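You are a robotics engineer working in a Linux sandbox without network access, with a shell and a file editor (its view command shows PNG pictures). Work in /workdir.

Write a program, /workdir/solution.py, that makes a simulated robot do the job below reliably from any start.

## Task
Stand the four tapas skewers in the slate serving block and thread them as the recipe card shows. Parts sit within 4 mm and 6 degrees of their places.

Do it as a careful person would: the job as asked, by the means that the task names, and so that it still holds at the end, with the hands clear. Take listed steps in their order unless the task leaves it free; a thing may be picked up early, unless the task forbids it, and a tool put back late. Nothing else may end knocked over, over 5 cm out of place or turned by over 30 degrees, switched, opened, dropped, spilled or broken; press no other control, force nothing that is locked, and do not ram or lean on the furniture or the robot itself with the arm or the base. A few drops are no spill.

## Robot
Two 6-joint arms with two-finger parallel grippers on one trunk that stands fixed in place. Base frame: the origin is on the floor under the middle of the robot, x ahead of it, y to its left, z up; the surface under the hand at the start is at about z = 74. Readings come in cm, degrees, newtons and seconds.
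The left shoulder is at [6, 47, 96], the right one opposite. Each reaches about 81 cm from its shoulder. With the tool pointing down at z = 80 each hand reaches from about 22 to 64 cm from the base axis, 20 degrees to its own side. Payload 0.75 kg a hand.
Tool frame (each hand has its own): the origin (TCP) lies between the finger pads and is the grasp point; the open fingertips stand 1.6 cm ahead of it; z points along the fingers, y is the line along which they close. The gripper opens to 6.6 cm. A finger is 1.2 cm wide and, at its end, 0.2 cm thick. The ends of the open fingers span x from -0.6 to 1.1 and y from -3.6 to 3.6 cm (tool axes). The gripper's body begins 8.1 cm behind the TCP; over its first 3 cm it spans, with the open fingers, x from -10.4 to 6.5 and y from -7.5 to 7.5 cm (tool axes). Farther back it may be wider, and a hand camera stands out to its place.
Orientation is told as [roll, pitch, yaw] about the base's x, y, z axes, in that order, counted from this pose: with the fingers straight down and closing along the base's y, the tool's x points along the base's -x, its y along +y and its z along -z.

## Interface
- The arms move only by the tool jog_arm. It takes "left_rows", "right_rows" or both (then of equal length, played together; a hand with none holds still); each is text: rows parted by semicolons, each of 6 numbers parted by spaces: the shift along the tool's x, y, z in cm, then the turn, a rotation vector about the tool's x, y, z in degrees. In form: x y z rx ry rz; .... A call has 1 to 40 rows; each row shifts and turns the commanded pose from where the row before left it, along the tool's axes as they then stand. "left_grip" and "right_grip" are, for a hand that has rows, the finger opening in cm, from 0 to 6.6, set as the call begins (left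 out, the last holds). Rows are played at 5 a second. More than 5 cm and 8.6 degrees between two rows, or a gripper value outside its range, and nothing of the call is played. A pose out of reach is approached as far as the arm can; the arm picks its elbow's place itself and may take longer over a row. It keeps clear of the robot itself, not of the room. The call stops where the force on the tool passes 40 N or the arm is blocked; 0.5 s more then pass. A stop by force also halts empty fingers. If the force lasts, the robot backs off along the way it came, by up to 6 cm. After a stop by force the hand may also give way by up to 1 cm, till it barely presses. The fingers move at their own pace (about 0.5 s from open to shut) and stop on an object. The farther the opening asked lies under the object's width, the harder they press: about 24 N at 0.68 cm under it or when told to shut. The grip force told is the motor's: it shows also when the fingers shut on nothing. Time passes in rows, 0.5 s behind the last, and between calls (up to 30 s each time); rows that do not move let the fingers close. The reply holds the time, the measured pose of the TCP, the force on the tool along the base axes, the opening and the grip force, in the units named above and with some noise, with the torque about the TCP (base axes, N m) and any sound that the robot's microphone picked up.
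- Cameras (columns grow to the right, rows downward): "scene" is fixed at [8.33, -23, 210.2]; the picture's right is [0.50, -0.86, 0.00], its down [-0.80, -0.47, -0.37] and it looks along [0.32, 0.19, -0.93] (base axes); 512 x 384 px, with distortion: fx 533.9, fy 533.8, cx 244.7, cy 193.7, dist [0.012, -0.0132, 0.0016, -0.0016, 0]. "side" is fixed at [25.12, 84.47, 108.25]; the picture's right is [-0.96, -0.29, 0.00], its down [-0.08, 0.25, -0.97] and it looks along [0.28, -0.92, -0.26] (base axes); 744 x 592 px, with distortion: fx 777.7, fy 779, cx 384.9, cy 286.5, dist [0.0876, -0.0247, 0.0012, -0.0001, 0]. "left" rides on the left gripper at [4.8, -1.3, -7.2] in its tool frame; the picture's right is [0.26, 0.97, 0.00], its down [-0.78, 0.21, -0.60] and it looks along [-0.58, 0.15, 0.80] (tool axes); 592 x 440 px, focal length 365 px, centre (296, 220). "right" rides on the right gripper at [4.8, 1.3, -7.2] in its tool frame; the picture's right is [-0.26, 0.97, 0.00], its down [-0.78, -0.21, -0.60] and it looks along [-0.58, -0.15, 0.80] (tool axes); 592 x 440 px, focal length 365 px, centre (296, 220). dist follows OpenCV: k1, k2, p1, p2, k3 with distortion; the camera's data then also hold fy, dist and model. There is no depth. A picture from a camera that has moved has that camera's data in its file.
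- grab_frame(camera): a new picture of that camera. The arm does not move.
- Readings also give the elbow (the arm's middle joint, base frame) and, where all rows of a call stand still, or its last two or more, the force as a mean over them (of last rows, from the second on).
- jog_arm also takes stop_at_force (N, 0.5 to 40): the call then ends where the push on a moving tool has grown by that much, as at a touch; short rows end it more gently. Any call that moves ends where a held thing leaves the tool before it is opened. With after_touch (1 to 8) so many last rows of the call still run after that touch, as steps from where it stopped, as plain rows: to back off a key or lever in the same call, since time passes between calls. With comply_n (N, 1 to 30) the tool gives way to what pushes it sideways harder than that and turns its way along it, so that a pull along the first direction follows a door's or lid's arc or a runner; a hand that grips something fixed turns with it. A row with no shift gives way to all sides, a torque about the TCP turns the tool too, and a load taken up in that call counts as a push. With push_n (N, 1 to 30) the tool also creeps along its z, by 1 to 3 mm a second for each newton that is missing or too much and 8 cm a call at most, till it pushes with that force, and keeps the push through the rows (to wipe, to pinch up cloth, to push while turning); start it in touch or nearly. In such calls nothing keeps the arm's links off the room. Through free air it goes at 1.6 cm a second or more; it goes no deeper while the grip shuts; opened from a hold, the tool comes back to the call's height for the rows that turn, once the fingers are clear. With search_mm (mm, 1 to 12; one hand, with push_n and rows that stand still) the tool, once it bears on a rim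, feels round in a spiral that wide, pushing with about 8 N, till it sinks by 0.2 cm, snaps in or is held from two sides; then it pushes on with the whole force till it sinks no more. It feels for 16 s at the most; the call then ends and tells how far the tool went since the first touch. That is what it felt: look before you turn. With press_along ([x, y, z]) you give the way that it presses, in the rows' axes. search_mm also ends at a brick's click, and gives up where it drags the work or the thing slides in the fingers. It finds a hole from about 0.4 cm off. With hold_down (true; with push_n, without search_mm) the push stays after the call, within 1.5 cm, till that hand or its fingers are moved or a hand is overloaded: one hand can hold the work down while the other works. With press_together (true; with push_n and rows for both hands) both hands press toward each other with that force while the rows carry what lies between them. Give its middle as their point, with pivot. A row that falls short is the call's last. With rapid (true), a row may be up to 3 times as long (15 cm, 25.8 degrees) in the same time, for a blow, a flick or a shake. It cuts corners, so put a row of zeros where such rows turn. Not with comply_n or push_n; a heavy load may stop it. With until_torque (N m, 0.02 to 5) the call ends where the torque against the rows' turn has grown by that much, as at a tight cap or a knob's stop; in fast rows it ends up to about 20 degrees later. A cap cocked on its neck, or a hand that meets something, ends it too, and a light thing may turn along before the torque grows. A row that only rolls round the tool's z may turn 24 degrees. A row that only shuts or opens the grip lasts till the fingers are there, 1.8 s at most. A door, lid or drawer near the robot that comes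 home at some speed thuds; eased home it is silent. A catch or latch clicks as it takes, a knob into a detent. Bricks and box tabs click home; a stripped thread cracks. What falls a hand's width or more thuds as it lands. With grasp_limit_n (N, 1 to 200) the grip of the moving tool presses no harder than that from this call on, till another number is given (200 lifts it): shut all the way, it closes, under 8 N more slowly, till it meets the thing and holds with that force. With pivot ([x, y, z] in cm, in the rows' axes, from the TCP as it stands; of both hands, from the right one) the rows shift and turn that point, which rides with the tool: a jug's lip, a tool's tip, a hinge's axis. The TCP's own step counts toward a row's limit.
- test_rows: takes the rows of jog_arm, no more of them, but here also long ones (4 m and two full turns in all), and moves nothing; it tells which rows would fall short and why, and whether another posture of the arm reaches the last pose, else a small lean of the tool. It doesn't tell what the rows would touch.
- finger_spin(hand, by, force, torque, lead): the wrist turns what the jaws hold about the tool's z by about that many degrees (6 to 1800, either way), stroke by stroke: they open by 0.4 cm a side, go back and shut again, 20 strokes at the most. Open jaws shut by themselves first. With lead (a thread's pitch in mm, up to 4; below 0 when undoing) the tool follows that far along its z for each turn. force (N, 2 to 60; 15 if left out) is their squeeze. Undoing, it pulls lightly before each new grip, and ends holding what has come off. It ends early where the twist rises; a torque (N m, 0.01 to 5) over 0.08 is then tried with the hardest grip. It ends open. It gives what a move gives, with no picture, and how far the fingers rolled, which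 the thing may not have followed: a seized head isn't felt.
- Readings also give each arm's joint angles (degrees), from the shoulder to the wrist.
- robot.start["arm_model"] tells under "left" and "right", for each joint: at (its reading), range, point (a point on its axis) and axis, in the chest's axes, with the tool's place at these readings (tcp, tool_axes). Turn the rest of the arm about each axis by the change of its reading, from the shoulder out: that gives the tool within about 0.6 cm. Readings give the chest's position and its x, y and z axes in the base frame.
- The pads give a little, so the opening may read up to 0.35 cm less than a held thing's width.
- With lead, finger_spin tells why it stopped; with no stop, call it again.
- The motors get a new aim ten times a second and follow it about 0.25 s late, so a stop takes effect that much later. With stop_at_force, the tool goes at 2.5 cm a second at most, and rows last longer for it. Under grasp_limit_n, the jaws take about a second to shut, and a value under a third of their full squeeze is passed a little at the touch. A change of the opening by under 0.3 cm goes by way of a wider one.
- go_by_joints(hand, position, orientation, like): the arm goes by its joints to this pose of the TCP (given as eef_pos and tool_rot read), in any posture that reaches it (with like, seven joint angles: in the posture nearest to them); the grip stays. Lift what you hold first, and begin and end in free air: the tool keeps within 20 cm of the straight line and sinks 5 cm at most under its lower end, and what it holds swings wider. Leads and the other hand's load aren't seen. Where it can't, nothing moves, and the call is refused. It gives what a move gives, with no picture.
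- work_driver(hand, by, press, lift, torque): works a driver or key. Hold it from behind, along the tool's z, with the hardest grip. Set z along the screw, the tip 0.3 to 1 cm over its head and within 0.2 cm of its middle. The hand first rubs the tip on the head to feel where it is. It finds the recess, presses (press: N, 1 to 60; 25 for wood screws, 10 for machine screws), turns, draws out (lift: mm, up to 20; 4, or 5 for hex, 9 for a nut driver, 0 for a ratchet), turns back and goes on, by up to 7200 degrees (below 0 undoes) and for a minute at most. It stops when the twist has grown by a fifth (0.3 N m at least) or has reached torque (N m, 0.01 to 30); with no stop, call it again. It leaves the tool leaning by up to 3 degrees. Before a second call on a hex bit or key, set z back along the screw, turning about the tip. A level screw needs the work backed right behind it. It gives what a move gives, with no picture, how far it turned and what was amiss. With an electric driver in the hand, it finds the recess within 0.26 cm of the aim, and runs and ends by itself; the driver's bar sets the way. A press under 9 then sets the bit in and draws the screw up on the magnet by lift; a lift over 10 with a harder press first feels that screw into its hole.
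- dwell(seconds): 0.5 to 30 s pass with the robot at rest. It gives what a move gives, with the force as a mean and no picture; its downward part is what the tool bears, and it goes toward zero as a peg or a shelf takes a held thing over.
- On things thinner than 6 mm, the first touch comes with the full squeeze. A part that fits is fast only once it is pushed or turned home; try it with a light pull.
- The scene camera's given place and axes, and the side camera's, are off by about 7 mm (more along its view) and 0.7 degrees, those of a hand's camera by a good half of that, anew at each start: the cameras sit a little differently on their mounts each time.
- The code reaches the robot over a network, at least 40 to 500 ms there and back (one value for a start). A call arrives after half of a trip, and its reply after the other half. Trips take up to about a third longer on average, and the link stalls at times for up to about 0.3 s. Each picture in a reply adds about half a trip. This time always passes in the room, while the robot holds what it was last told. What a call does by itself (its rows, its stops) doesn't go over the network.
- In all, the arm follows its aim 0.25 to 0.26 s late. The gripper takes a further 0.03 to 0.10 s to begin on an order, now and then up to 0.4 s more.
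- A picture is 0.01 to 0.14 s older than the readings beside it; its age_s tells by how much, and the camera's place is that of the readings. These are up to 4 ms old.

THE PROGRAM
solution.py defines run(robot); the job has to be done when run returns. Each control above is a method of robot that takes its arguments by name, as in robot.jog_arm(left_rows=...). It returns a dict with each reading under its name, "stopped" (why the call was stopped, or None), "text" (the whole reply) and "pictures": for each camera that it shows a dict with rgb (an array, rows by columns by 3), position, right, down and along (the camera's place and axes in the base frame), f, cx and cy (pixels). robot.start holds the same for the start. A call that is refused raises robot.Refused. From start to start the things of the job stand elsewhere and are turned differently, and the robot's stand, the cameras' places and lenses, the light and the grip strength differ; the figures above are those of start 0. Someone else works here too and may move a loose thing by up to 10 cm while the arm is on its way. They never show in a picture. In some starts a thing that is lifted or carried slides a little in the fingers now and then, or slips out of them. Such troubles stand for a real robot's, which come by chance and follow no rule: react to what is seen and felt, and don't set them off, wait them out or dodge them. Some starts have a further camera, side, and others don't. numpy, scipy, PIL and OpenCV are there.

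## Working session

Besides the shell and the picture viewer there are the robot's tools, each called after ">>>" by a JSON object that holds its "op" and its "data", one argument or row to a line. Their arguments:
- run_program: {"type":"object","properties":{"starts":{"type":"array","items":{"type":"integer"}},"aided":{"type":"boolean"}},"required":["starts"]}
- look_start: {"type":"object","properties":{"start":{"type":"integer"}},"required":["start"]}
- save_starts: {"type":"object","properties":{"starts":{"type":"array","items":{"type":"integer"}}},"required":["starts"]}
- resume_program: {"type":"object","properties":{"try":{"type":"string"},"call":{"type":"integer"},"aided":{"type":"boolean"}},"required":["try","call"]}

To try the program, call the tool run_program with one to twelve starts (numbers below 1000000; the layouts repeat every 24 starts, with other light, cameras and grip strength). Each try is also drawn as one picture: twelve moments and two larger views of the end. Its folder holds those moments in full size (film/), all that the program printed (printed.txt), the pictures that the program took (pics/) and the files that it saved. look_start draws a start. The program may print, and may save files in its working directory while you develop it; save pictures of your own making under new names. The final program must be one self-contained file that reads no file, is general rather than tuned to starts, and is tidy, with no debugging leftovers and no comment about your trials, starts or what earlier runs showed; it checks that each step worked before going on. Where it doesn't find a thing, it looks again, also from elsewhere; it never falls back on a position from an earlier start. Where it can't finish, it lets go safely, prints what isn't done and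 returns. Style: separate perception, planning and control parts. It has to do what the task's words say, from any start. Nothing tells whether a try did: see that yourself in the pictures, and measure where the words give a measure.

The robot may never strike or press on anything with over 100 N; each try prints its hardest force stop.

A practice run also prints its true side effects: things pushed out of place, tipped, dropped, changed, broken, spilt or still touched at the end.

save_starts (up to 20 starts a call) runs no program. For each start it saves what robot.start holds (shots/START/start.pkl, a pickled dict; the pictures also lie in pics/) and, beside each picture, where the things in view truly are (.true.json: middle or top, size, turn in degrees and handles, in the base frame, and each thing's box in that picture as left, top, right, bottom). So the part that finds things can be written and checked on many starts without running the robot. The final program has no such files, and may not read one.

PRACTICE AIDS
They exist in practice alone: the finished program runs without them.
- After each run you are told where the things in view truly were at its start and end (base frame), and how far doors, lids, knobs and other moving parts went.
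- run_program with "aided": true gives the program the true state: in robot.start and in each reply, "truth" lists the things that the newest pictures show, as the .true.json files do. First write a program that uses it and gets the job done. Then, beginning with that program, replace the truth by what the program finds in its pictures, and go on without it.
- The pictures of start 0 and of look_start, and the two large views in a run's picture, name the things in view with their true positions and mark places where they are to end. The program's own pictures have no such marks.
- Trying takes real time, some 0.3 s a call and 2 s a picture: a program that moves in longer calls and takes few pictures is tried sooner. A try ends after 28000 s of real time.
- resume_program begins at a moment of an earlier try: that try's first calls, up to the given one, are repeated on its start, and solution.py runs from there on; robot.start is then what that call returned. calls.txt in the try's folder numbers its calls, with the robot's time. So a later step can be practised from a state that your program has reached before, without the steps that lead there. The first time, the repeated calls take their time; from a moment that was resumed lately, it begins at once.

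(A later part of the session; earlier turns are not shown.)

>>> {"op": "run_program", "data": {
  "starts": [1,2,6,11,13,14,15,16,19,21,22,23],
  "aided": true
}}

```text
start 1: the program ran to its end; ended at 204 s after 78 calls; force stops 0; side effects: none; picture: runs/010_start1/film.png
truly, at the start (base frame, cm): slate serving block middle [58.9, -8.7, 75.7], turned 24.0 degrees; tapas skewer middle [45.7, -21.5, 80.9], turned -90.0 degrees; chorizo slice middle [62.1, 19.5, 75.5], turned 135.0 degrees; manchego cube middle [55.8, 18.8, 76.2], turned 154.0 degrees; green olive middle [63.7, 29.8, 75.2], turned -58.0 degrees; tapas skewer middle [49.9, -21.5, 80.9], turned -90.0 degrees; gherkin chunk middle [39.7, -44.3, 74.9], turned -160.0 degrees; pearl onion middle [37.5, -4.7, 74.9], turned -141.0 degrees; cherry tomato middle [37.8, -22.3, 75.2], turned 21.0 degrees; tapas skewer middle [54.1, -21.5, 80.9], turned -90.0 degrees; chorizo slice middle [41.2, 6.2, 74.6], turned 148.0 degrees; manchego cube middle [59.2, 13.1, 75.0], turned -157.0 degrees; green olive middle [43.9, 33.4, 75.2], turned 149.0 degrees; tapas skewer middle [58.3, -21.5, 80.9], turned -90.0 degrees; gherkin chunk middle [64.8, -41.8, 74.9], turned -18.0 degrees; pearl onion middle [50.7, -28.8, 76.1], turned -149.0 degrees
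truly, at the end (base frame, cm): slate serving block middle [58.9, -8.7, 75.7], turned 24.0 degrees; tapas skewer middle [45.7, -21.5, 80.9], turned -90.0 degrees; chorizo slice middle [62.1, 19.5, 75.5], turned 135.0 degrees; manchego cube middle [55.8, 18.8, 76.2], turned 154.0 degrees; green olive middle [63.7, 29.8, 75.2], turned -58.0 degrees; tapas skewer middle [49.9, -21.5, 80.9], turned -90.0 degrees; gherkin chunk middle [39.7, -44.3, 74.9], turned -160.0 degrees; pearl onion middle [37.5, -4.7, 74.9], turned -141.0 degrees; cherry tomato middle [37.8, -22.3, 75.2], turned 21.0 degrees; tapas skewer middle [54.1, -21.5, 80.9], turned -90.0 degrees; chorizo slice middle [41.2, 6.2, 74.6], turned 148.0 degrees; manchego cube middle [59.2, 13.1, 75.0], turned -157.0 degrees; green olive middle [43.9, 33.4, 75.2], turned 149.0 degrees; tapas skewer middle [58.3, -21.5, 80.9], turned -90.0 degrees; gherkin chunk middle [64.8, -41.8, 74.9], turned -18.0 degrees; pearl onion middle [50.7, -28.8, 76.1], turned -149.0 degrees
{'left': (0.92, 9), 'right': (0.89, 7)}

start 2: the program ran to its end; ended at 214 s after 81 calls; force stops 0; side effects: none; picture: runs/010_start2/film.png
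truly, at the start (base frame, cm): slate serving block middle [58.5, 9.9, 75.7], turned 172.0 degrees; tapas skewer middle [38.8, -3.8, 80.9], turned -111.0 degrees; chorizo slice middle [66.2, 34.6, 75.8], turned 119.0 degrees; manchego cube middle [73.5, 38.5, 75.0], turned -153.0 degrees; green olive middle [40.8, 26.8, 75.2], turned -42.0 degrees; tapas skewer middle [42.7, -5.2, 80.9], turned -111.0 degrees; gherkin chunk middle [40.4, -28.4, 74.9], turned 163.0 degrees; pearl onion middle [62.8, -29.5, 74.9], turned -80.0 degrees; cherry tomato middle [50.7, -27.9, 75.2], turned 107.0 degrees; tapas skewer middle [46.6, -6.7, 80.9], turned -111.0 degrees; chorizo slice middle [55.6, 18.9, 74.6], turned 90.0 degrees; manchego cube middle [50.5, 38.3, 75.0], turned 118.0 degrees; green olive middle [46.0, 48.2, 75.2], turned -162.0 degrees; tapas skewer middle [50.6, -8.2, 80.9], turned -111.0 degrees; gherkin chunk middle [64.3, -10.6, 74.9], turned -107.0 degrees; pearl onion middle [51.0, -18.4, 76.1], turned -33.0 degrees
truly, at the end (base frame, cm): slate serving block middle [58.5, 9.9, 75.7], turned 172.0 degrees; tapas skewer middle [38.8, -3.8, 80.9], turned -111.0 degrees; chorizo slice middle [66.2, 34.6, 75.8], turned 119.0 degrees; manchego cube middle [73.5, 38.5, 75.0], turned -153.0 degrees; green olive middle [40.8, 26.8, 75.2], turned -42.0 degrees; tapas skewer middle [42.7, -5.2, 80.9], turned -111.0 degrees; gherkin chunk middle [40.4, -28.4, 74.9], turned 163.0 degrees; pearl onion middle [62.8, -29.5, 74.9], turned -80.0 degrees; cherry tomato middle [50.7, -27.9, 75.2], turned 107.0 degrees; tapas skewer middle [46.6, -6.7, 80.9], turned -111.0 degrees; chorizo slice middle [55.6, 18.9, 74.6], turned 90.0 degrees; manchego cube middle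 [50.5, 38.3, 75.0], turned 118.0 degrees; green olive middle [46.0, 48.2, 75.2], turned -162.0 degrees; tapas skewer middle [50.6, -8.2, 80.9], turned -111.0 degrees; gherkin chunk middle [64.3, -10.6, 74.9], turned -107.0 degrees; pearl onion middle [51.0, -18.4, 76.1], turned -33.0 degrees
{'left': (0.94, 6), 'right': (0.9, 12)}

start 6: the program ran to its end; ended at 198 s after 80 calls; force stops 0; side effects: none; picture: runs/010_start6/film.png
truly, at the start (base frame, cm): slate serving block middle [39.6, -2.1, 75.7], turned -3.0 degrees; tapas skewer middle [47.7, -14.2, 80.9], turned -100.0 degrees; chorizo slice middle [64.3, 8.0, 74.6], turned 11.0 degrees; manchego cube middle [65.4, 43.8, 75.0], turned -173.0 degrees; green olive middle [49.5, 6.0, 75.2], turned 141.0 degrees; tapas skewer middle [51.9, -14.9, 80.9], turned -100.0 degrees; gherkin chunk middle [69.6, -17.4, 74.9], turned 71.0 degrees; pearl onion middle [68.8, -25.1, 74.9], turned 170.0 degrees; cherry tomato middle [58.2, 0.5, 75.2], turned 49.0 degrees; tapas skewer middle [56.0, -15.7, 80.9], turned -100.0 degrees; chorizo slice middle [38.5, 20.2, 74.6], turned -127.0 degrees; manchego cube middle [63.2, 19.3, 75.0], turned -2.0 degrees; green olive middle [44.4, 38.5, 75.2], turned -146.0 degrees; tapas skewer middle [60.1, -16.4, 80.9], turned -100.0 degrees; gherkin chunk middle [69.6, -35.9, 74.9], turned 138.0 degrees; pearl onion middle [51.1, -27.9, 76.1], turned 178.0 degrees
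truly, at the end (base frame, cm): slate serving block middle [39.6, -2.1, 75.7], turned -3.0 degrees; tapas skewer middle [47.7, -14.2, 80.9], turned -100.0 degrees; chorizo slice middle [64.3, 8.0, 74.6], turned 11.0 degrees; manchego cube middle [65.4, 43.8, 75.0], turned -173.0 degrees; green olive middle [49.5, 6.0, 75.2], turned 141.0 degrees; tapas skewer middle [51.9, -14.9, 80.9], turned -100.0 degrees; gherkin chunk middle [69.6, -17.4, 74.9], turned 71.0 degrees; pearl onion middle [68.8, -25.1, 74.9], turned 170.0 degrees; cherry tomato middle [58.2, 0.5, 75.2], turned 49.0 degrees; tapas skewer middle [56.0, -15.7, 80.9], turned -100.0 degrees; chorizo slice middle [38.5, 20.2, 74.6], turned -127.0 degrees; manchego cube middle [63.2, 19.3, 75.0], turned -2.0 degrees; green olive middle [44.4, 38.5, 75.2], turned -146.0 degrees; tapas skewer middle [60.1, -16.4, 80.9], turned -100.0 degrees; gherkin chunk middle [69.6, -35.9, 74.9], turned 138.0 degrees; pearl onion middle [51.1, -27.9, 76.1], turned 178.0 degrees
{'left': (0.93, 8), 'right': (0.94, 11)}

start 11: the program ran to its end; ended at 182 s after 74 calls; force stops 0; side effects: none; picture: runs/010_start11/film.png
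truly, at the start (base frame, cm): slate serving block middle [49.3, -9.6, 75.7], turned -87.0 degrees; tapas skewer middle [45.7, -26.5, 80.9], turned -90.0 degrees; chorizo slice middle [63.2, 7.7, 74.6], turned 117.0 degrees; manchego cube middle [38.9, 6.9, 75.0], turned -18.0 degrees; green olive middle [61.5, -4.8, 75.2], turned -61.0 degrees; tapas skewer middle [49.9, -26.5, 80.9], turned -90.0 degrees; gherkin chunk middle [65.0, -12.8, 74.9], turned 131.0 degrees; pearl onion middle [41.1, -26.7, 74.9], turned -177.0 degrees; cherry tomato middle [38.1, -19.2, 75.2], turned -39.0 degrees; tapas skewer middle [54.1, -26.5, 80.9], turned -90.0 degrees; chorizo slice middle [47.6, 7.3, 74.6], turned -6.0 degrees; manchego cube middle [36.9, 19.3, 75.0], turned 162.0 degrees; green olive middle [50.0, 25.2, 76.4], turned -137.0 degrees; tapas skewer middle [58.3, -26.5, 80.9], turned -90.0 degrees; gherkin chunk middle [49.2, -50.3, 74.9], turned 162.0 degrees; pearl onion middle [46.0, -37.6, 75.1], turned -126.0 degrees
truly, at the end (base frame, cm): slate serving block middle [49.3, -9.6, 75.7], turned -87.0 degrees; tapas skewer middle [45.7, -26.5, 80.9], turned -90.0 degrees; chorizo slice middle [63.2, 7.7, 74.6], turned 117.0 degrees; manchego cube middle [38.9, 6.9, 75.0], turned -18.0 degrees; green olive middle [61.5, -4.8, 75.2], turned -61.0 degrees; tapas skewer middle [49.9, -26.5, 80.9], turned -90.0 degrees; gherkin chunk middle [65.0, -12.8, 74.9], turned 131.0 degrees; pearl onion middle [41.1, -26.7, 74.9], turned -177.0 degrees; cherry tomato middle [38.1, -19.2, 75.2], turned -39.0 degrees; tapas skewer middle [54.1, -26.5, 80.9], turned -90.0 degrees; chorizo slice middle [47.6, 7.3, 74.6], turned -6.0 degrees; manchego cube middle [36.9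, 19.3, 75.0], turned 162.0 degrees; green olive middle [50.0, 25.2, 76.4], turned -137.0 degrees; tapas skewer middle [58.3, -26.5, 80.9], turned -90.0 degrees; gherkin chunk middle [49.2, -50.3, 74.9], turned 162.0 degrees; pearl onion middle [46.0, -37.6, 75.1], turned -126.0 degrees
{'left': (0.92, 7), 'right': (0.93, 9)}

start 13: the program ran to its end; ended at 191 s after 78 calls; force stops 0; side effects: none; picture: runs/010_start13/film.png
truly, at the start (base frame, cm): slate serving block middle [50.1, 0.7, 75.7], turned -101.0 degrees; tapas skewer middle [40.0, -16.9, 80.9], turned -96.0 degrees; chorizo slice middle [50.3, 28.7, 75.4], turned -62.0 degrees; manchego cube middle [40.3, 12.0, 75.0], turned 123.0 degrees; green olive middle [65.7, 25.5, 75.2], turned -119.0 degrees; tapas skewer middle [44.2, -17.3, 80.9], turned -96.0 degrees; gherkin chunk middle [65.8, -13.4, 74.9], turned 77.0 degrees; pearl onion middle [59.6, 2.6, 74.9], turned -111.0 degrees; cherry tomato middle [40.4, -25.1, 75.2], turned -178.0 degrees; tapas skewer middle [48.4, -17.7, 80.9], turned -96.0 degrees; chorizo slice middle [42.3, 27.6, 75.8], turned -122.0 degrees; manchego cube middle [45.1, 34.7, 75.0], turned -38.0 degrees; green olive middle [65.7, 17.9, 75.2], turned -150.0 degrees; tapas skewer middle [52.6, -18.2, 80.9], turned -96.0 degrees; gherkin chunk middle [40.0, -0.6, 74.9], turned -32.0 degrees; pearl onion middle [57.0, -43.6, 75.1], turned 34.0 degrees
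truly, at the end (base frame, cm): slate serving block middle [50.1, 0.7, 75.7], turned -101.0 degrees; tapas skewer middle [40.0, -16.9, 80.9], turned -96.0 degrees; chorizo slice middle [50.3, 28.7, 75.4], turned -62.0 degrees; manchego cube middle [40.3, 12.0, 75.0], turned 123.0 degrees; green olive middle [65.7, 25.5, 75.2], turned -119.0 degrees; tapas skewer middle [44.2, -17.3, 80.9], turned -96.0 degrees; gherkin chunk middle [65.8, -13.4, 74.9], turned 77.0 degrees; pearl onion middle [59.6, 2.6, 74.9], turned -111.0 degrees; cherry tomato middle [40.4, -25.1, 75.2], turned -178.0 degrees; tapas skewer middle [48.4, -17.7, 80.9], turned -96.0 degrees; chorizo slice middle [42.3, 27.6, 75.8], turned -122.0 degrees; manchego cube middle [45.1, 34.7, 75.0], turned -38.0 degrees; green olive middle [65.7, 17.9, 75.2], turned -150.0 degrees; tapas skewer middle [52.6, -18.2, 80.9], turned -96.0 degrees; gherkin chunk middle [40.0, -0.6, 74.9], turned -32.0 degrees; pearl onion middle [57.0, -43.6, 75.1], turned 34.0 degrees
{'left': (0.94, 7), 'right': (0.94, 10)}

start 14: the program ran to its end; ended at 185 s after 77 calls; force stops 0; side effects: none; picture: runs/010_start14/film.png
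truly, at the start (base frame, cm): slate serving block middle [36.3, -18.2, 75.7], turned 90.0 degrees; tapas skewer middle [46.8, -32.5, 80.9], turned -68.0 degrees; chorizo slice middle [49.4, 8.3, 75.4], turned -177.0 degrees; manchego cube middle [67.1, -13.3, 75.0], turned 82.0 degrees; green olive middle [64.1, 16.7, 75.2], turned 126.0 degrees; tapas skewer middle [50.7, -30.9, 80.9], turned -68.0 degrees; gherkin chunk middle [61.9, -21.5, 74.9], turned -22.0 degrees; pearl onion middle [40.9, -55.7, 74.9], turned -8.0 degrees; cherry tomato middle [66.5, -27.9, 75.2], turned -54.0 degrees; tapas skewer middle [54.6, -29.4, 80.9], turned -68.0 degrees; chorizo slice middle [42.0, 4.8, 74.6], turned 68.0 degrees; manchego cube middle [58.9, 2.9, 76.2], turned -84.0 degrees; green olive middle [47.4, 20.6, 75.2], turned -65.0 degrees; tapas skewer middle [58.5, -27.8, 80.9], turned -68.0 degrees; gherkin chunk middle [54.3, -52.8, 76.1], turned -111.0 degrees; pearl onion middle [67.7, -32.9, 74.9], turned 123.0 degrees
truly, at the end (base frame, cm): slate serving block middle [36.3, -18.2, 75.7], turned 90.0 degrees; tapas skewer middle [46.8, -32.5, 80.9], turned -68.0 degrees; chorizo slice middle [49.4, 8.3, 75.4], turned -177.0 degrees; manchego cube middle [67.1, -13.3, 75.0], turned 82.0 degrees; green olive middle [64.1, 16.7, 75.2], turned 126.0 degrees; tapas skewer middle [50.7, -30.9, 80.9], turned -68.0 degrees; gherkin chunk middle [61.9, -21.5, 74.9], turned -22.0 degrees; pearl onion middle [40.9, -55.7, 74.9], turned -8.0 degrees; cherry tomato middle [66.5, -27.9, 75.2], turned -54.0 degrees; tapas skewer middle [54.6, -29.4, 80.9], turned -68.0 degrees; chorizo slice middle [42.0, 4.8, 74.6], turned 68.0 degrees; manchego cube middle [58.9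, 2.9, 76.2], turned -84.0 degrees; green olive middle [47.4, 20.6, 75.2], turned -65.0 degrees; tapas skewer middle [58.5, -27.8, 80.9], turned -68.0 degrees; gherkin chunk middle [54.3, -52.8, 76.1], turned -111.0 degrees; pearl onion middle [67.7, -32.9, 74.9], turned 123.0 degrees
{'left': (0.9, 11), 'right': (0.96, 6)}

start 15: the program ran to its end; ended at 185 s after 78 calls; force stops 0; side effects: none; picture: runs/010_start15/film.png
truly, at the start (base frame, cm): slate serving block middle [59.1, 7.8, 75.7], turned -44.0 degrees; tapas skewer middle [53.7, -11.3, 80.9], turned -84.0 degrees; chorizo slice middle [38.7, 11.7, 74.6], turned -142.0 degrees; manchego cube middle [48.9, 46.9, 75.0], turned -5.0 degrees; green olive middle [62.7, 23.6, 75.2], turned 116.0 degrees; tapas skewer middle [57.8, -10.8, 80.9], turned -84.0 degrees; gherkin chunk middle [62.0, -36.9, 74.9], turned -58.0 degrees; pearl onion middle [64.2, -30.1, 74.9], turned 37.0 degrees; cherry tomato middle [36.6, -10.0, 75.2], turned -43.0 degrees; tapas skewer middle [62.0, -10.4, 80.9], turned -84.0 degrees; chorizo slice middle [35.0, 25.0, 74.6], turned 3.0 degrees; manchego cube middle [56.7, 45.5, 75.0], turned -30.0 degrees; green olive middle [36.4, 33.0, 75.2], turned 82.0 degrees; tapas skewer middle [66.2, -9.9, 80.9], turned -84.0 degrees; gherkin chunk middle [37.7, -33.4, 74.9], turned -46.0 degrees; pearl onion middle [43.3, -24.9, 76.1], turned 48.0 degrees
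truly, at the end (base frame, cm): slate serving block middle [59.1, 7.8, 75.7], turned -44.0 degrees; tapas skewer middle [53.7, -11.3, 80.9], turned -84.0 degrees; chorizo slice middle [38.7, 11.7, 74.6], turned -142.0 degrees; manchego cube middle [48.9, 46.9, 75.0], turned -5.0 degrees; green olive middle [62.7, 23.6, 75.2], turned 116.0 degrees; tapas skewer middle [57.8, -10.8, 80.9], turned -84.0 degrees; gherkin chunk middle [62.0, -36.9, 74.9], turned -58.0 degrees; pearl onion middle [64.2, -30.1, 74.9], turned 37.0 degrees; cherry tomato middle [36.6, -10.0, 75.2], turned -43.0 degrees; tapas skewer middle [62.0, -10.4, 80.9], turned -84.0 degrees; chorizo slice middle [35.0, 25.0, 74.6], turned 3.0 degrees; manchego cube middle [56.7, 45.5, 75.0], turned -30.0 degrees; green olive middle [36.4, 33.0, 75.2], turned 82.0 degrees; tapas skewer middle [66.2, -9.9, 80.9], turned -84.0 degrees; gherkin chunk middle [37.7, -33.4, 74.9], turned -46.0 degrees; pearl onion middle [43.3, -24.9, 76.1], turned 48.0 degrees
{'left': (0.95, 7), 'right': (0.88, 10)}

start 16: the program ran to its end; ended at 196 s after 73 calls; force stops 0; side effects: none; picture: runs/010_start16/film.png
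truly, at the start (base frame, cm): slate serving block middle [51.2, -19.1, 75.7], turned -87.0 degrees; tapas skewer middle [44.2, -36.1, 80.9], turned -94.0 degrees; chorizo slice middle [27.9, 10.6, 74.6], turned 91.0 degrees; manchego cube middle [52.8, 20.6, 75.0], turned 67.0 degrees; green olive middle [42.4, -4.6, 75.2], turned 140.0 degrees; tapas skewer middle [48.4, -36.4, 80.9], turned -94.0 degrees; gherkin chunk middle [66.1, -21.8, 74.9], turned 100.0 degrees; pearl onion middle [66.9, -28.1, 74.9], turned -27.0 degrees; cherry tomato middle [55.6, -62.1, 75.2], turned 66.0 degrees; tapas skewer middle [52.6, -36.7, 80.9], turned -94.0 degrees; chorizo slice middle [66.4, -10.4, 74.6], turned -107.0 degrees; manchego cube middle [62.0, -0.7, 75.0], turned 126.0 degrees; green olive middle [48.3, -4.5, 75.0], turned -166.0 degrees; tapas skewer middle [56.8, -36.9, 80.9], turned -94.0 degrees; gherkin chunk middle [32.6, -56.3, 74.9], turned -126.0 degrees; pearl onion middle [37.1, -26.2, 74.9], turned -31.0 degrees
truly, at the end (base frame, cm): slate serving block middle [51.2, -19.1, 75.7], turned -87.0 degrees; tapas skewer middle [44.2, -36.1, 80.9], turned -94.0 degrees; chorizo slice middle [27.9, 10.6, 74.6], turned 91.0 degrees; manchego cube middle [52.8, 20.6, 75.0], turned 67.0 degrees; green olive middle [42.4, -4.6, 75.2], turned 140.0 degrees; tapas skewer middle [48.4, -36.4, 80.9], turned -94.0 degrees; gherkin chunk middle [66.1, -21.8, 74.9], turned 100.0 degrees; pearl onion middle [66.9, -28.1, 74.9], turned -27.0 degrees; cherry tomato middle [55.6, -62.1, 75.2], turned 66.0 degrees; tapas skewer middle [52.6, -36.7, 80.9], turned -94.0 degrees; chorizo slice middle [66.4, -10.4, 74.6], turned -107.0 degrees; manchego cube middle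 [62.0, -0.7, 75.0], turned 126.0 degrees; green olive middle [48.3, -4.5, 75.0], turned -166.0 degrees; tapas skewer middle [56.8, -36.9, 80.9], turned -94.0 degrees; gherkin chunk middle [32.6, -56.3, 74.9], turned -126.0 degrees; pearl onion middle [37.1, -26.2, 74.9], turned -31.0 degrees
{'left': (0.9, 8), 'right': (0.92, 7)}

start 19: the program ran to its end; ended at 172 s after 73 calls; force stops 0; side effects: none; picture: runs/010_start19/film.png
truly, at the start (base frame, cm): slate serving block middle [52.0, 3.0, 75.7], turned -90.0 degrees; tapas skewer middle [38.9, -16.2, 80.9], turned -92.0 degrees; chorizo slice middle [68.2, 35.3, 74.6], turned -46.0 degrees; manchego cube middle [44.8, 11.7, 75.0], turned -40.0 degrees; green olive middle [41.7, 34.8, 75.0], turned 109.0 degrees; tapas skewer middle [43.1, -16.3, 80.9], turned -92.0 degrees; gherkin chunk middle [40.6, -1.2, 74.9], turned -163.0 degrees; pearl onion middle [59.3, 2.5, 74.9], turned -14.0 degrees; cherry tomato middle [43.3, -9.0, 75.2], turned 142.0 degrees; tapas skewer middle [47.3, -16.5, 80.9], turned -92.0 degrees; chorizo slice middle [54.2, 40.4, 74.6], turned 41.0 degrees; manchego cube middle [58.2, 26.2, 76.2], turned -55.0 degrees; green olive middle [40.5, 5.5, 75.2], turned 7.0 degrees; tapas skewer middle [51.5, -16.6, 80.9], turned -92.0 degrees; gherkin chunk middle [57.5, -30.3, 76.1], turned 138.0 degrees; pearl onion middle [44.7, -40.0, 74.9], turned -63.0 degrees
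truly, at the end (base frame, cm): slate serving block middle [52.0, 3.0, 75.7], turned -90.0 degrees; tapas skewer middle [38.9, -16.2, 80.9], turned -92.0 degrees; chorizo slice middle [68.2, 35.3, 74.6], turned -46.0 degrees; manchego cube middle [44.8, 11.7, 75.0], turned -40.0 degrees; green olive middle [41.7, 34.8, 75.0], turned 109.0 degrees; tapas skewer middle [43.1, -16.3, 80.9], turned -92.0 degrees; gherkin chunk middle [40.6, -1.2, 74.9], turned -163.0 degrees; pearl onion middle [59.3, 2.5, 74.9], turned -14.0 degrees; cherry tomato middle [43.3, -9.0, 75.2], turned 142.0 degrees; tapas skewer middle [47.3, -16.5, 80.9], turned -92.0 degrees; chorizo slice middle [54.2, 40.4, 74.6], turned 41.0 degrees; manchego cube middle [58.2, 26.2, 76.2], turned -55.0 degrees; green olive middle [40.5, 5.5, 75.2], turned 7.0 degrees; tapas skewer middle [51.5, -16.6, 80.9], turned -92.0 degrees; gherkin chunk middle [57.5, -30.3, 76.1], turned 138.0 degrees; pearl onion middle [44.7, -40.0, 74.9], turned -63.0 degrees
{'left': (0.9, 6), 'right': (0.94, 9)}

start 21: the program ran to its end; ended at 191 s after 73 calls; force stops 0; side effects: none; picture: runs/010_start21/film.png
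truly, at the start (base frame, cm): slate serving block middle [35.8, 0.4, 75.7], turned -17.0 degrees; tapas skewer middle [45.2, -20.9, 80.9], turned -92.0 degrees; chorizo slice middle [57.6, 5.4, 74.6], turned 88.0 degrees; manchego cube middle [39.3, 22.9, 76.2], turned 9.0 degrees; green olive middle [44.9, 36.1, 75.2], turned -98.0 degrees; tapas skewer middle [49.4, -21.1, 80.9], turned -92.0 degrees; gherkin chunk middle [38.5, -17.9, 74.9], turned 162.0 degrees; pearl onion middle [42.7, -44.1, 74.9], turned -69.0 degrees; cherry tomato middle [60.8, -13.6, 75.2], turned -88.0 degrees; tapas skewer middle [53.6, -21.2, 80.9], turned -92.0 degrees; chorizo slice middle [57.8, 29.8, 75.5], turned -9.0 degrees; manchego cube middle [49.8, 27.4, 76.2], turned 143.0 degrees; green olive middle [53.6, 24.3, 76.4], turned 85.0 degrees; tapas skewer middle [57.8, -21.4, 80.9], turned -92.0 degrees; gherkin chunk middle [62.3, -44.8, 74.9], turned -170.0 degrees; pearl onion middle [59.0, -25.6, 74.9], turned -77.0 degrees
truly, at the end (base frame, cm): slate serving block middle [35.8, 0.4, 75.7], turned -17.0 degrees; tapas skewer middle [45.2, -20.9, 80.9], turned -92.0 degrees; chorizo slice middle [57.6, 5.4, 74.6], turned 88.0 degrees; manchego cube middle [39.3, 22.9, 76.2], turned 9.0 degrees; green olive middle [44.9, 36.1, 75.2], turned -98.0 degrees; tapas skewer middle [49.4, -21.1, 80.9], turned -92.0 degrees; gherkin chunk middle [38.5, -17.9, 74.9], turned 162.0 degrees; pearl onion middle [42.7, -44.1, 74.9], turned -69.0 degrees; cherry tomato middle [60.8, -13.6, 75.2], turned -88.0 degrees; tapas skewer middle [53.6, -21.2, 80.9], turned -92.0 degrees; chorizo slice middle [57.8, 29.8, 75.5], turned -9.0 degrees; manchego cube middle [49.8, 27.4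, 76.2], turned 143.0 degrees; green olive middle [53.6, 24.3, 76.4], turned 85.0 degrees; tapas skewer middle [57.8, -21.4, 80.9], turned -92.0 degrees; gherkin chunk middle [62.3, -44.8, 74.9], turned -170.0 degrees; pearl onion middle [59.0, -25.6, 74.9], turned -77.0 degrees
{'left': (0.94, 7), 'right': (0.95, 7)}

start 22: the program ran to its end; ended at 216 s after 81 calls; force stops 0; side effects: none; picture: runs/010_start22/film.png
truly, at the start (base frame, cm): slate serving block middle [39.6, 9.5, 75.7], turned -21.0 degrees; tapas skewer middle [48.3, -5.6, 80.9], turned -87.0 degrees; chorizo slice middle [59.7, 9.5, 74.6], turned -134.0 degrees; manchego cube middle [43.4, 20.9, 75.0], turned 53.0 degrees; green olive middle [61.9, 49.2, 75.2], turned -93.0 degrees; tapas skewer middle [52.5, -5.4, 80.9], turned -87.0 degrees; gherkin chunk middle [65.6, 10.5, 74.9], turned -88.0 degrees; pearl onion middle [43.8, -21.9, 76.1], turned 143.0 degrees; cherry tomato middle [48.1, -32.0, 75.2], turned 13.0 degrees; tapas skewer middle [56.7, -5.1, 80.9], turned -87.0 degrees; chorizo slice middle [58.7, 37.0, 75.8], turned -1.0 degrees; manchego cube middle [46.9, 36.1, 75.0], turned 29.0 degrees; green olive middle [36.9, 30.9, 75.2], turned 111.0 degrees; tapas skewer middle [60.9, -4.9, 80.9], turned -87.0 degrees; gherkin chunk middle [40.5, -27.2, 75.2], turned 104.0 degrees; pearl onion middle [36.0, -4.0, 74.9], turned -26.0 degrees
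truly, at the end (base frame, cm): slate serving block middle [39.6, 9.5, 75.7], turned -21.0 degrees; tapas skewer middle [48.3, -5.6, 80.9], turned -87.0 degrees; chorizo slice middle [59.7, 9.5, 74.6], turned -134.0 degrees; manchego cube middle [43.4, 20.9, 75.0], turned 53.0 degrees; green olive middle [61.9, 49.2, 75.2], turned -93.0 degrees; tapas skewer middle [52.5, -5.4, 80.9], turned -87.0 degrees; gherkin chunk middle [65.6, 10.5, 74.9], turned -88.0 degrees; pearl onion middle [43.8, -21.9, 76.1], turned 143.0 degrees; cherry tomato middle [48.1, -32.0, 75.2], turned 13.0 degrees; tapas skewer middle [56.7, -5.1, 80.9], turned -87.0 degrees; chorizo slice middle [58.7, 37.0, 75.8], turned -1.0 degrees; manchego cube middle [46.9, 36.1, 75.0], turned 29.0 degrees; green olive middle [36.9, 30.9, 75.2], turned 111.0 degrees; tapas skewer middle [60.9, -4.9, 80.9], turned -87.0 degrees; gherkin chunk middle [40.5, -27.2, 75.2], turned 104.0 degrees; pearl onion middle [36.0, -4.0, 74.9], turned -26.0 degrees
{'left': (0.94, 7), 'right': (0.94, 12)}

start 23: the program ran to its end; ended at 191 s after 76 calls; force stops 0; side effects: none; picture: runs/010_start23/film.png
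truly, at the start (base frame, cm): slate serving block middle [50.7, 5.8, 75.7], turned -86.0 degrees; tapas skewer middle [48.7, -13.7, 80.9], turned -108.0 degrees; chorizo slice middle [37.3, 36.7, 74.6], turned -119.0 degrees; manchego cube middle [66.3, 15.3, 75.0], turned 26.0 degrees; green olive middle [63.3, 32.7, 75.2], turned -174.0 degrees; tapas skewer middle [52.7, -15.0, 80.9], turned -108.0 degrees; gherkin chunk middle [50.2, -34.7, 76.1], turned -143.0 degrees; pearl onion middle [66.5, -16.5, 74.9], turned 105.0 degrees; cherry tomato middle [45.8, -21.3, 75.4], turned 164.0 degrees; tapas skewer middle [56.7, -16.3, 80.9], turned -108.0 degrees; chorizo slice middle [60.5, 14.4, 74.6], turned 122.0 degrees; manchego cube middle [36.2, 4.3, 75.0], turned -128.0 degrees; green olive middle [41.6, 4.4, 75.2], turned 39.0 degrees; tapas skewer middle [60.7, -17.5, 80.9], turned -108.0 degrees; gherkin chunk middle [37.5, -6.4, 74.9], turned 24.0 degrees; pearl onion middle [44.5, -28.4, 76.1], turned -155.0 degrees
truly, at the end (base frame, cm): slate serving block middle [50.7, 5.8, 75.7], turned -86.0 degrees; tapas skewer middle [48.7, -13.7, 80.9], turned -108.0 degrees; chorizo slice middle [37.3, 36.7, 74.6], turned -119.0 degrees; manchego cube middle [66.3, 15.3, 75.0], turned 26.0 degrees; green olive middle [63.3, 32.7, 75.2], turned -174.0 degrees; tapas skewer middle [52.7, -15.0, 80.9], turned -108.0 degrees; gherkin chunk middle [50.2, -34.7, 76.1], turned -143.0 degrees; pearl onion middle [66.5, -16.5, 74.9], turned 105.0 degrees; cherry tomato middle [45.8, -21.3, 75.4], turned 164.0 degrees; tapas skewer middle [56.7, -16.3, 80.9], turned -108.0 degrees; chorizo slice middle [60.5, 14.4, 74.6], turned 122.0 degrees; manchego cube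 middle [36.2, 4.3, 75.0], turned -128.0 degrees; green olive middle [41.6, 4.4, 75.2], turned 39.0 degrees; tapas skewer middle [60.7, -17.5, 80.9], turned -108.0 degrees; gherkin chunk middle [37.5, -6.4, 74.9], turned 24.0 degrees; pearl onion middle [44.5, -28.4, 76.1], turned -155.0 degrees
{'left': (0.92, 6), 'right': (0.92, 10)}
```

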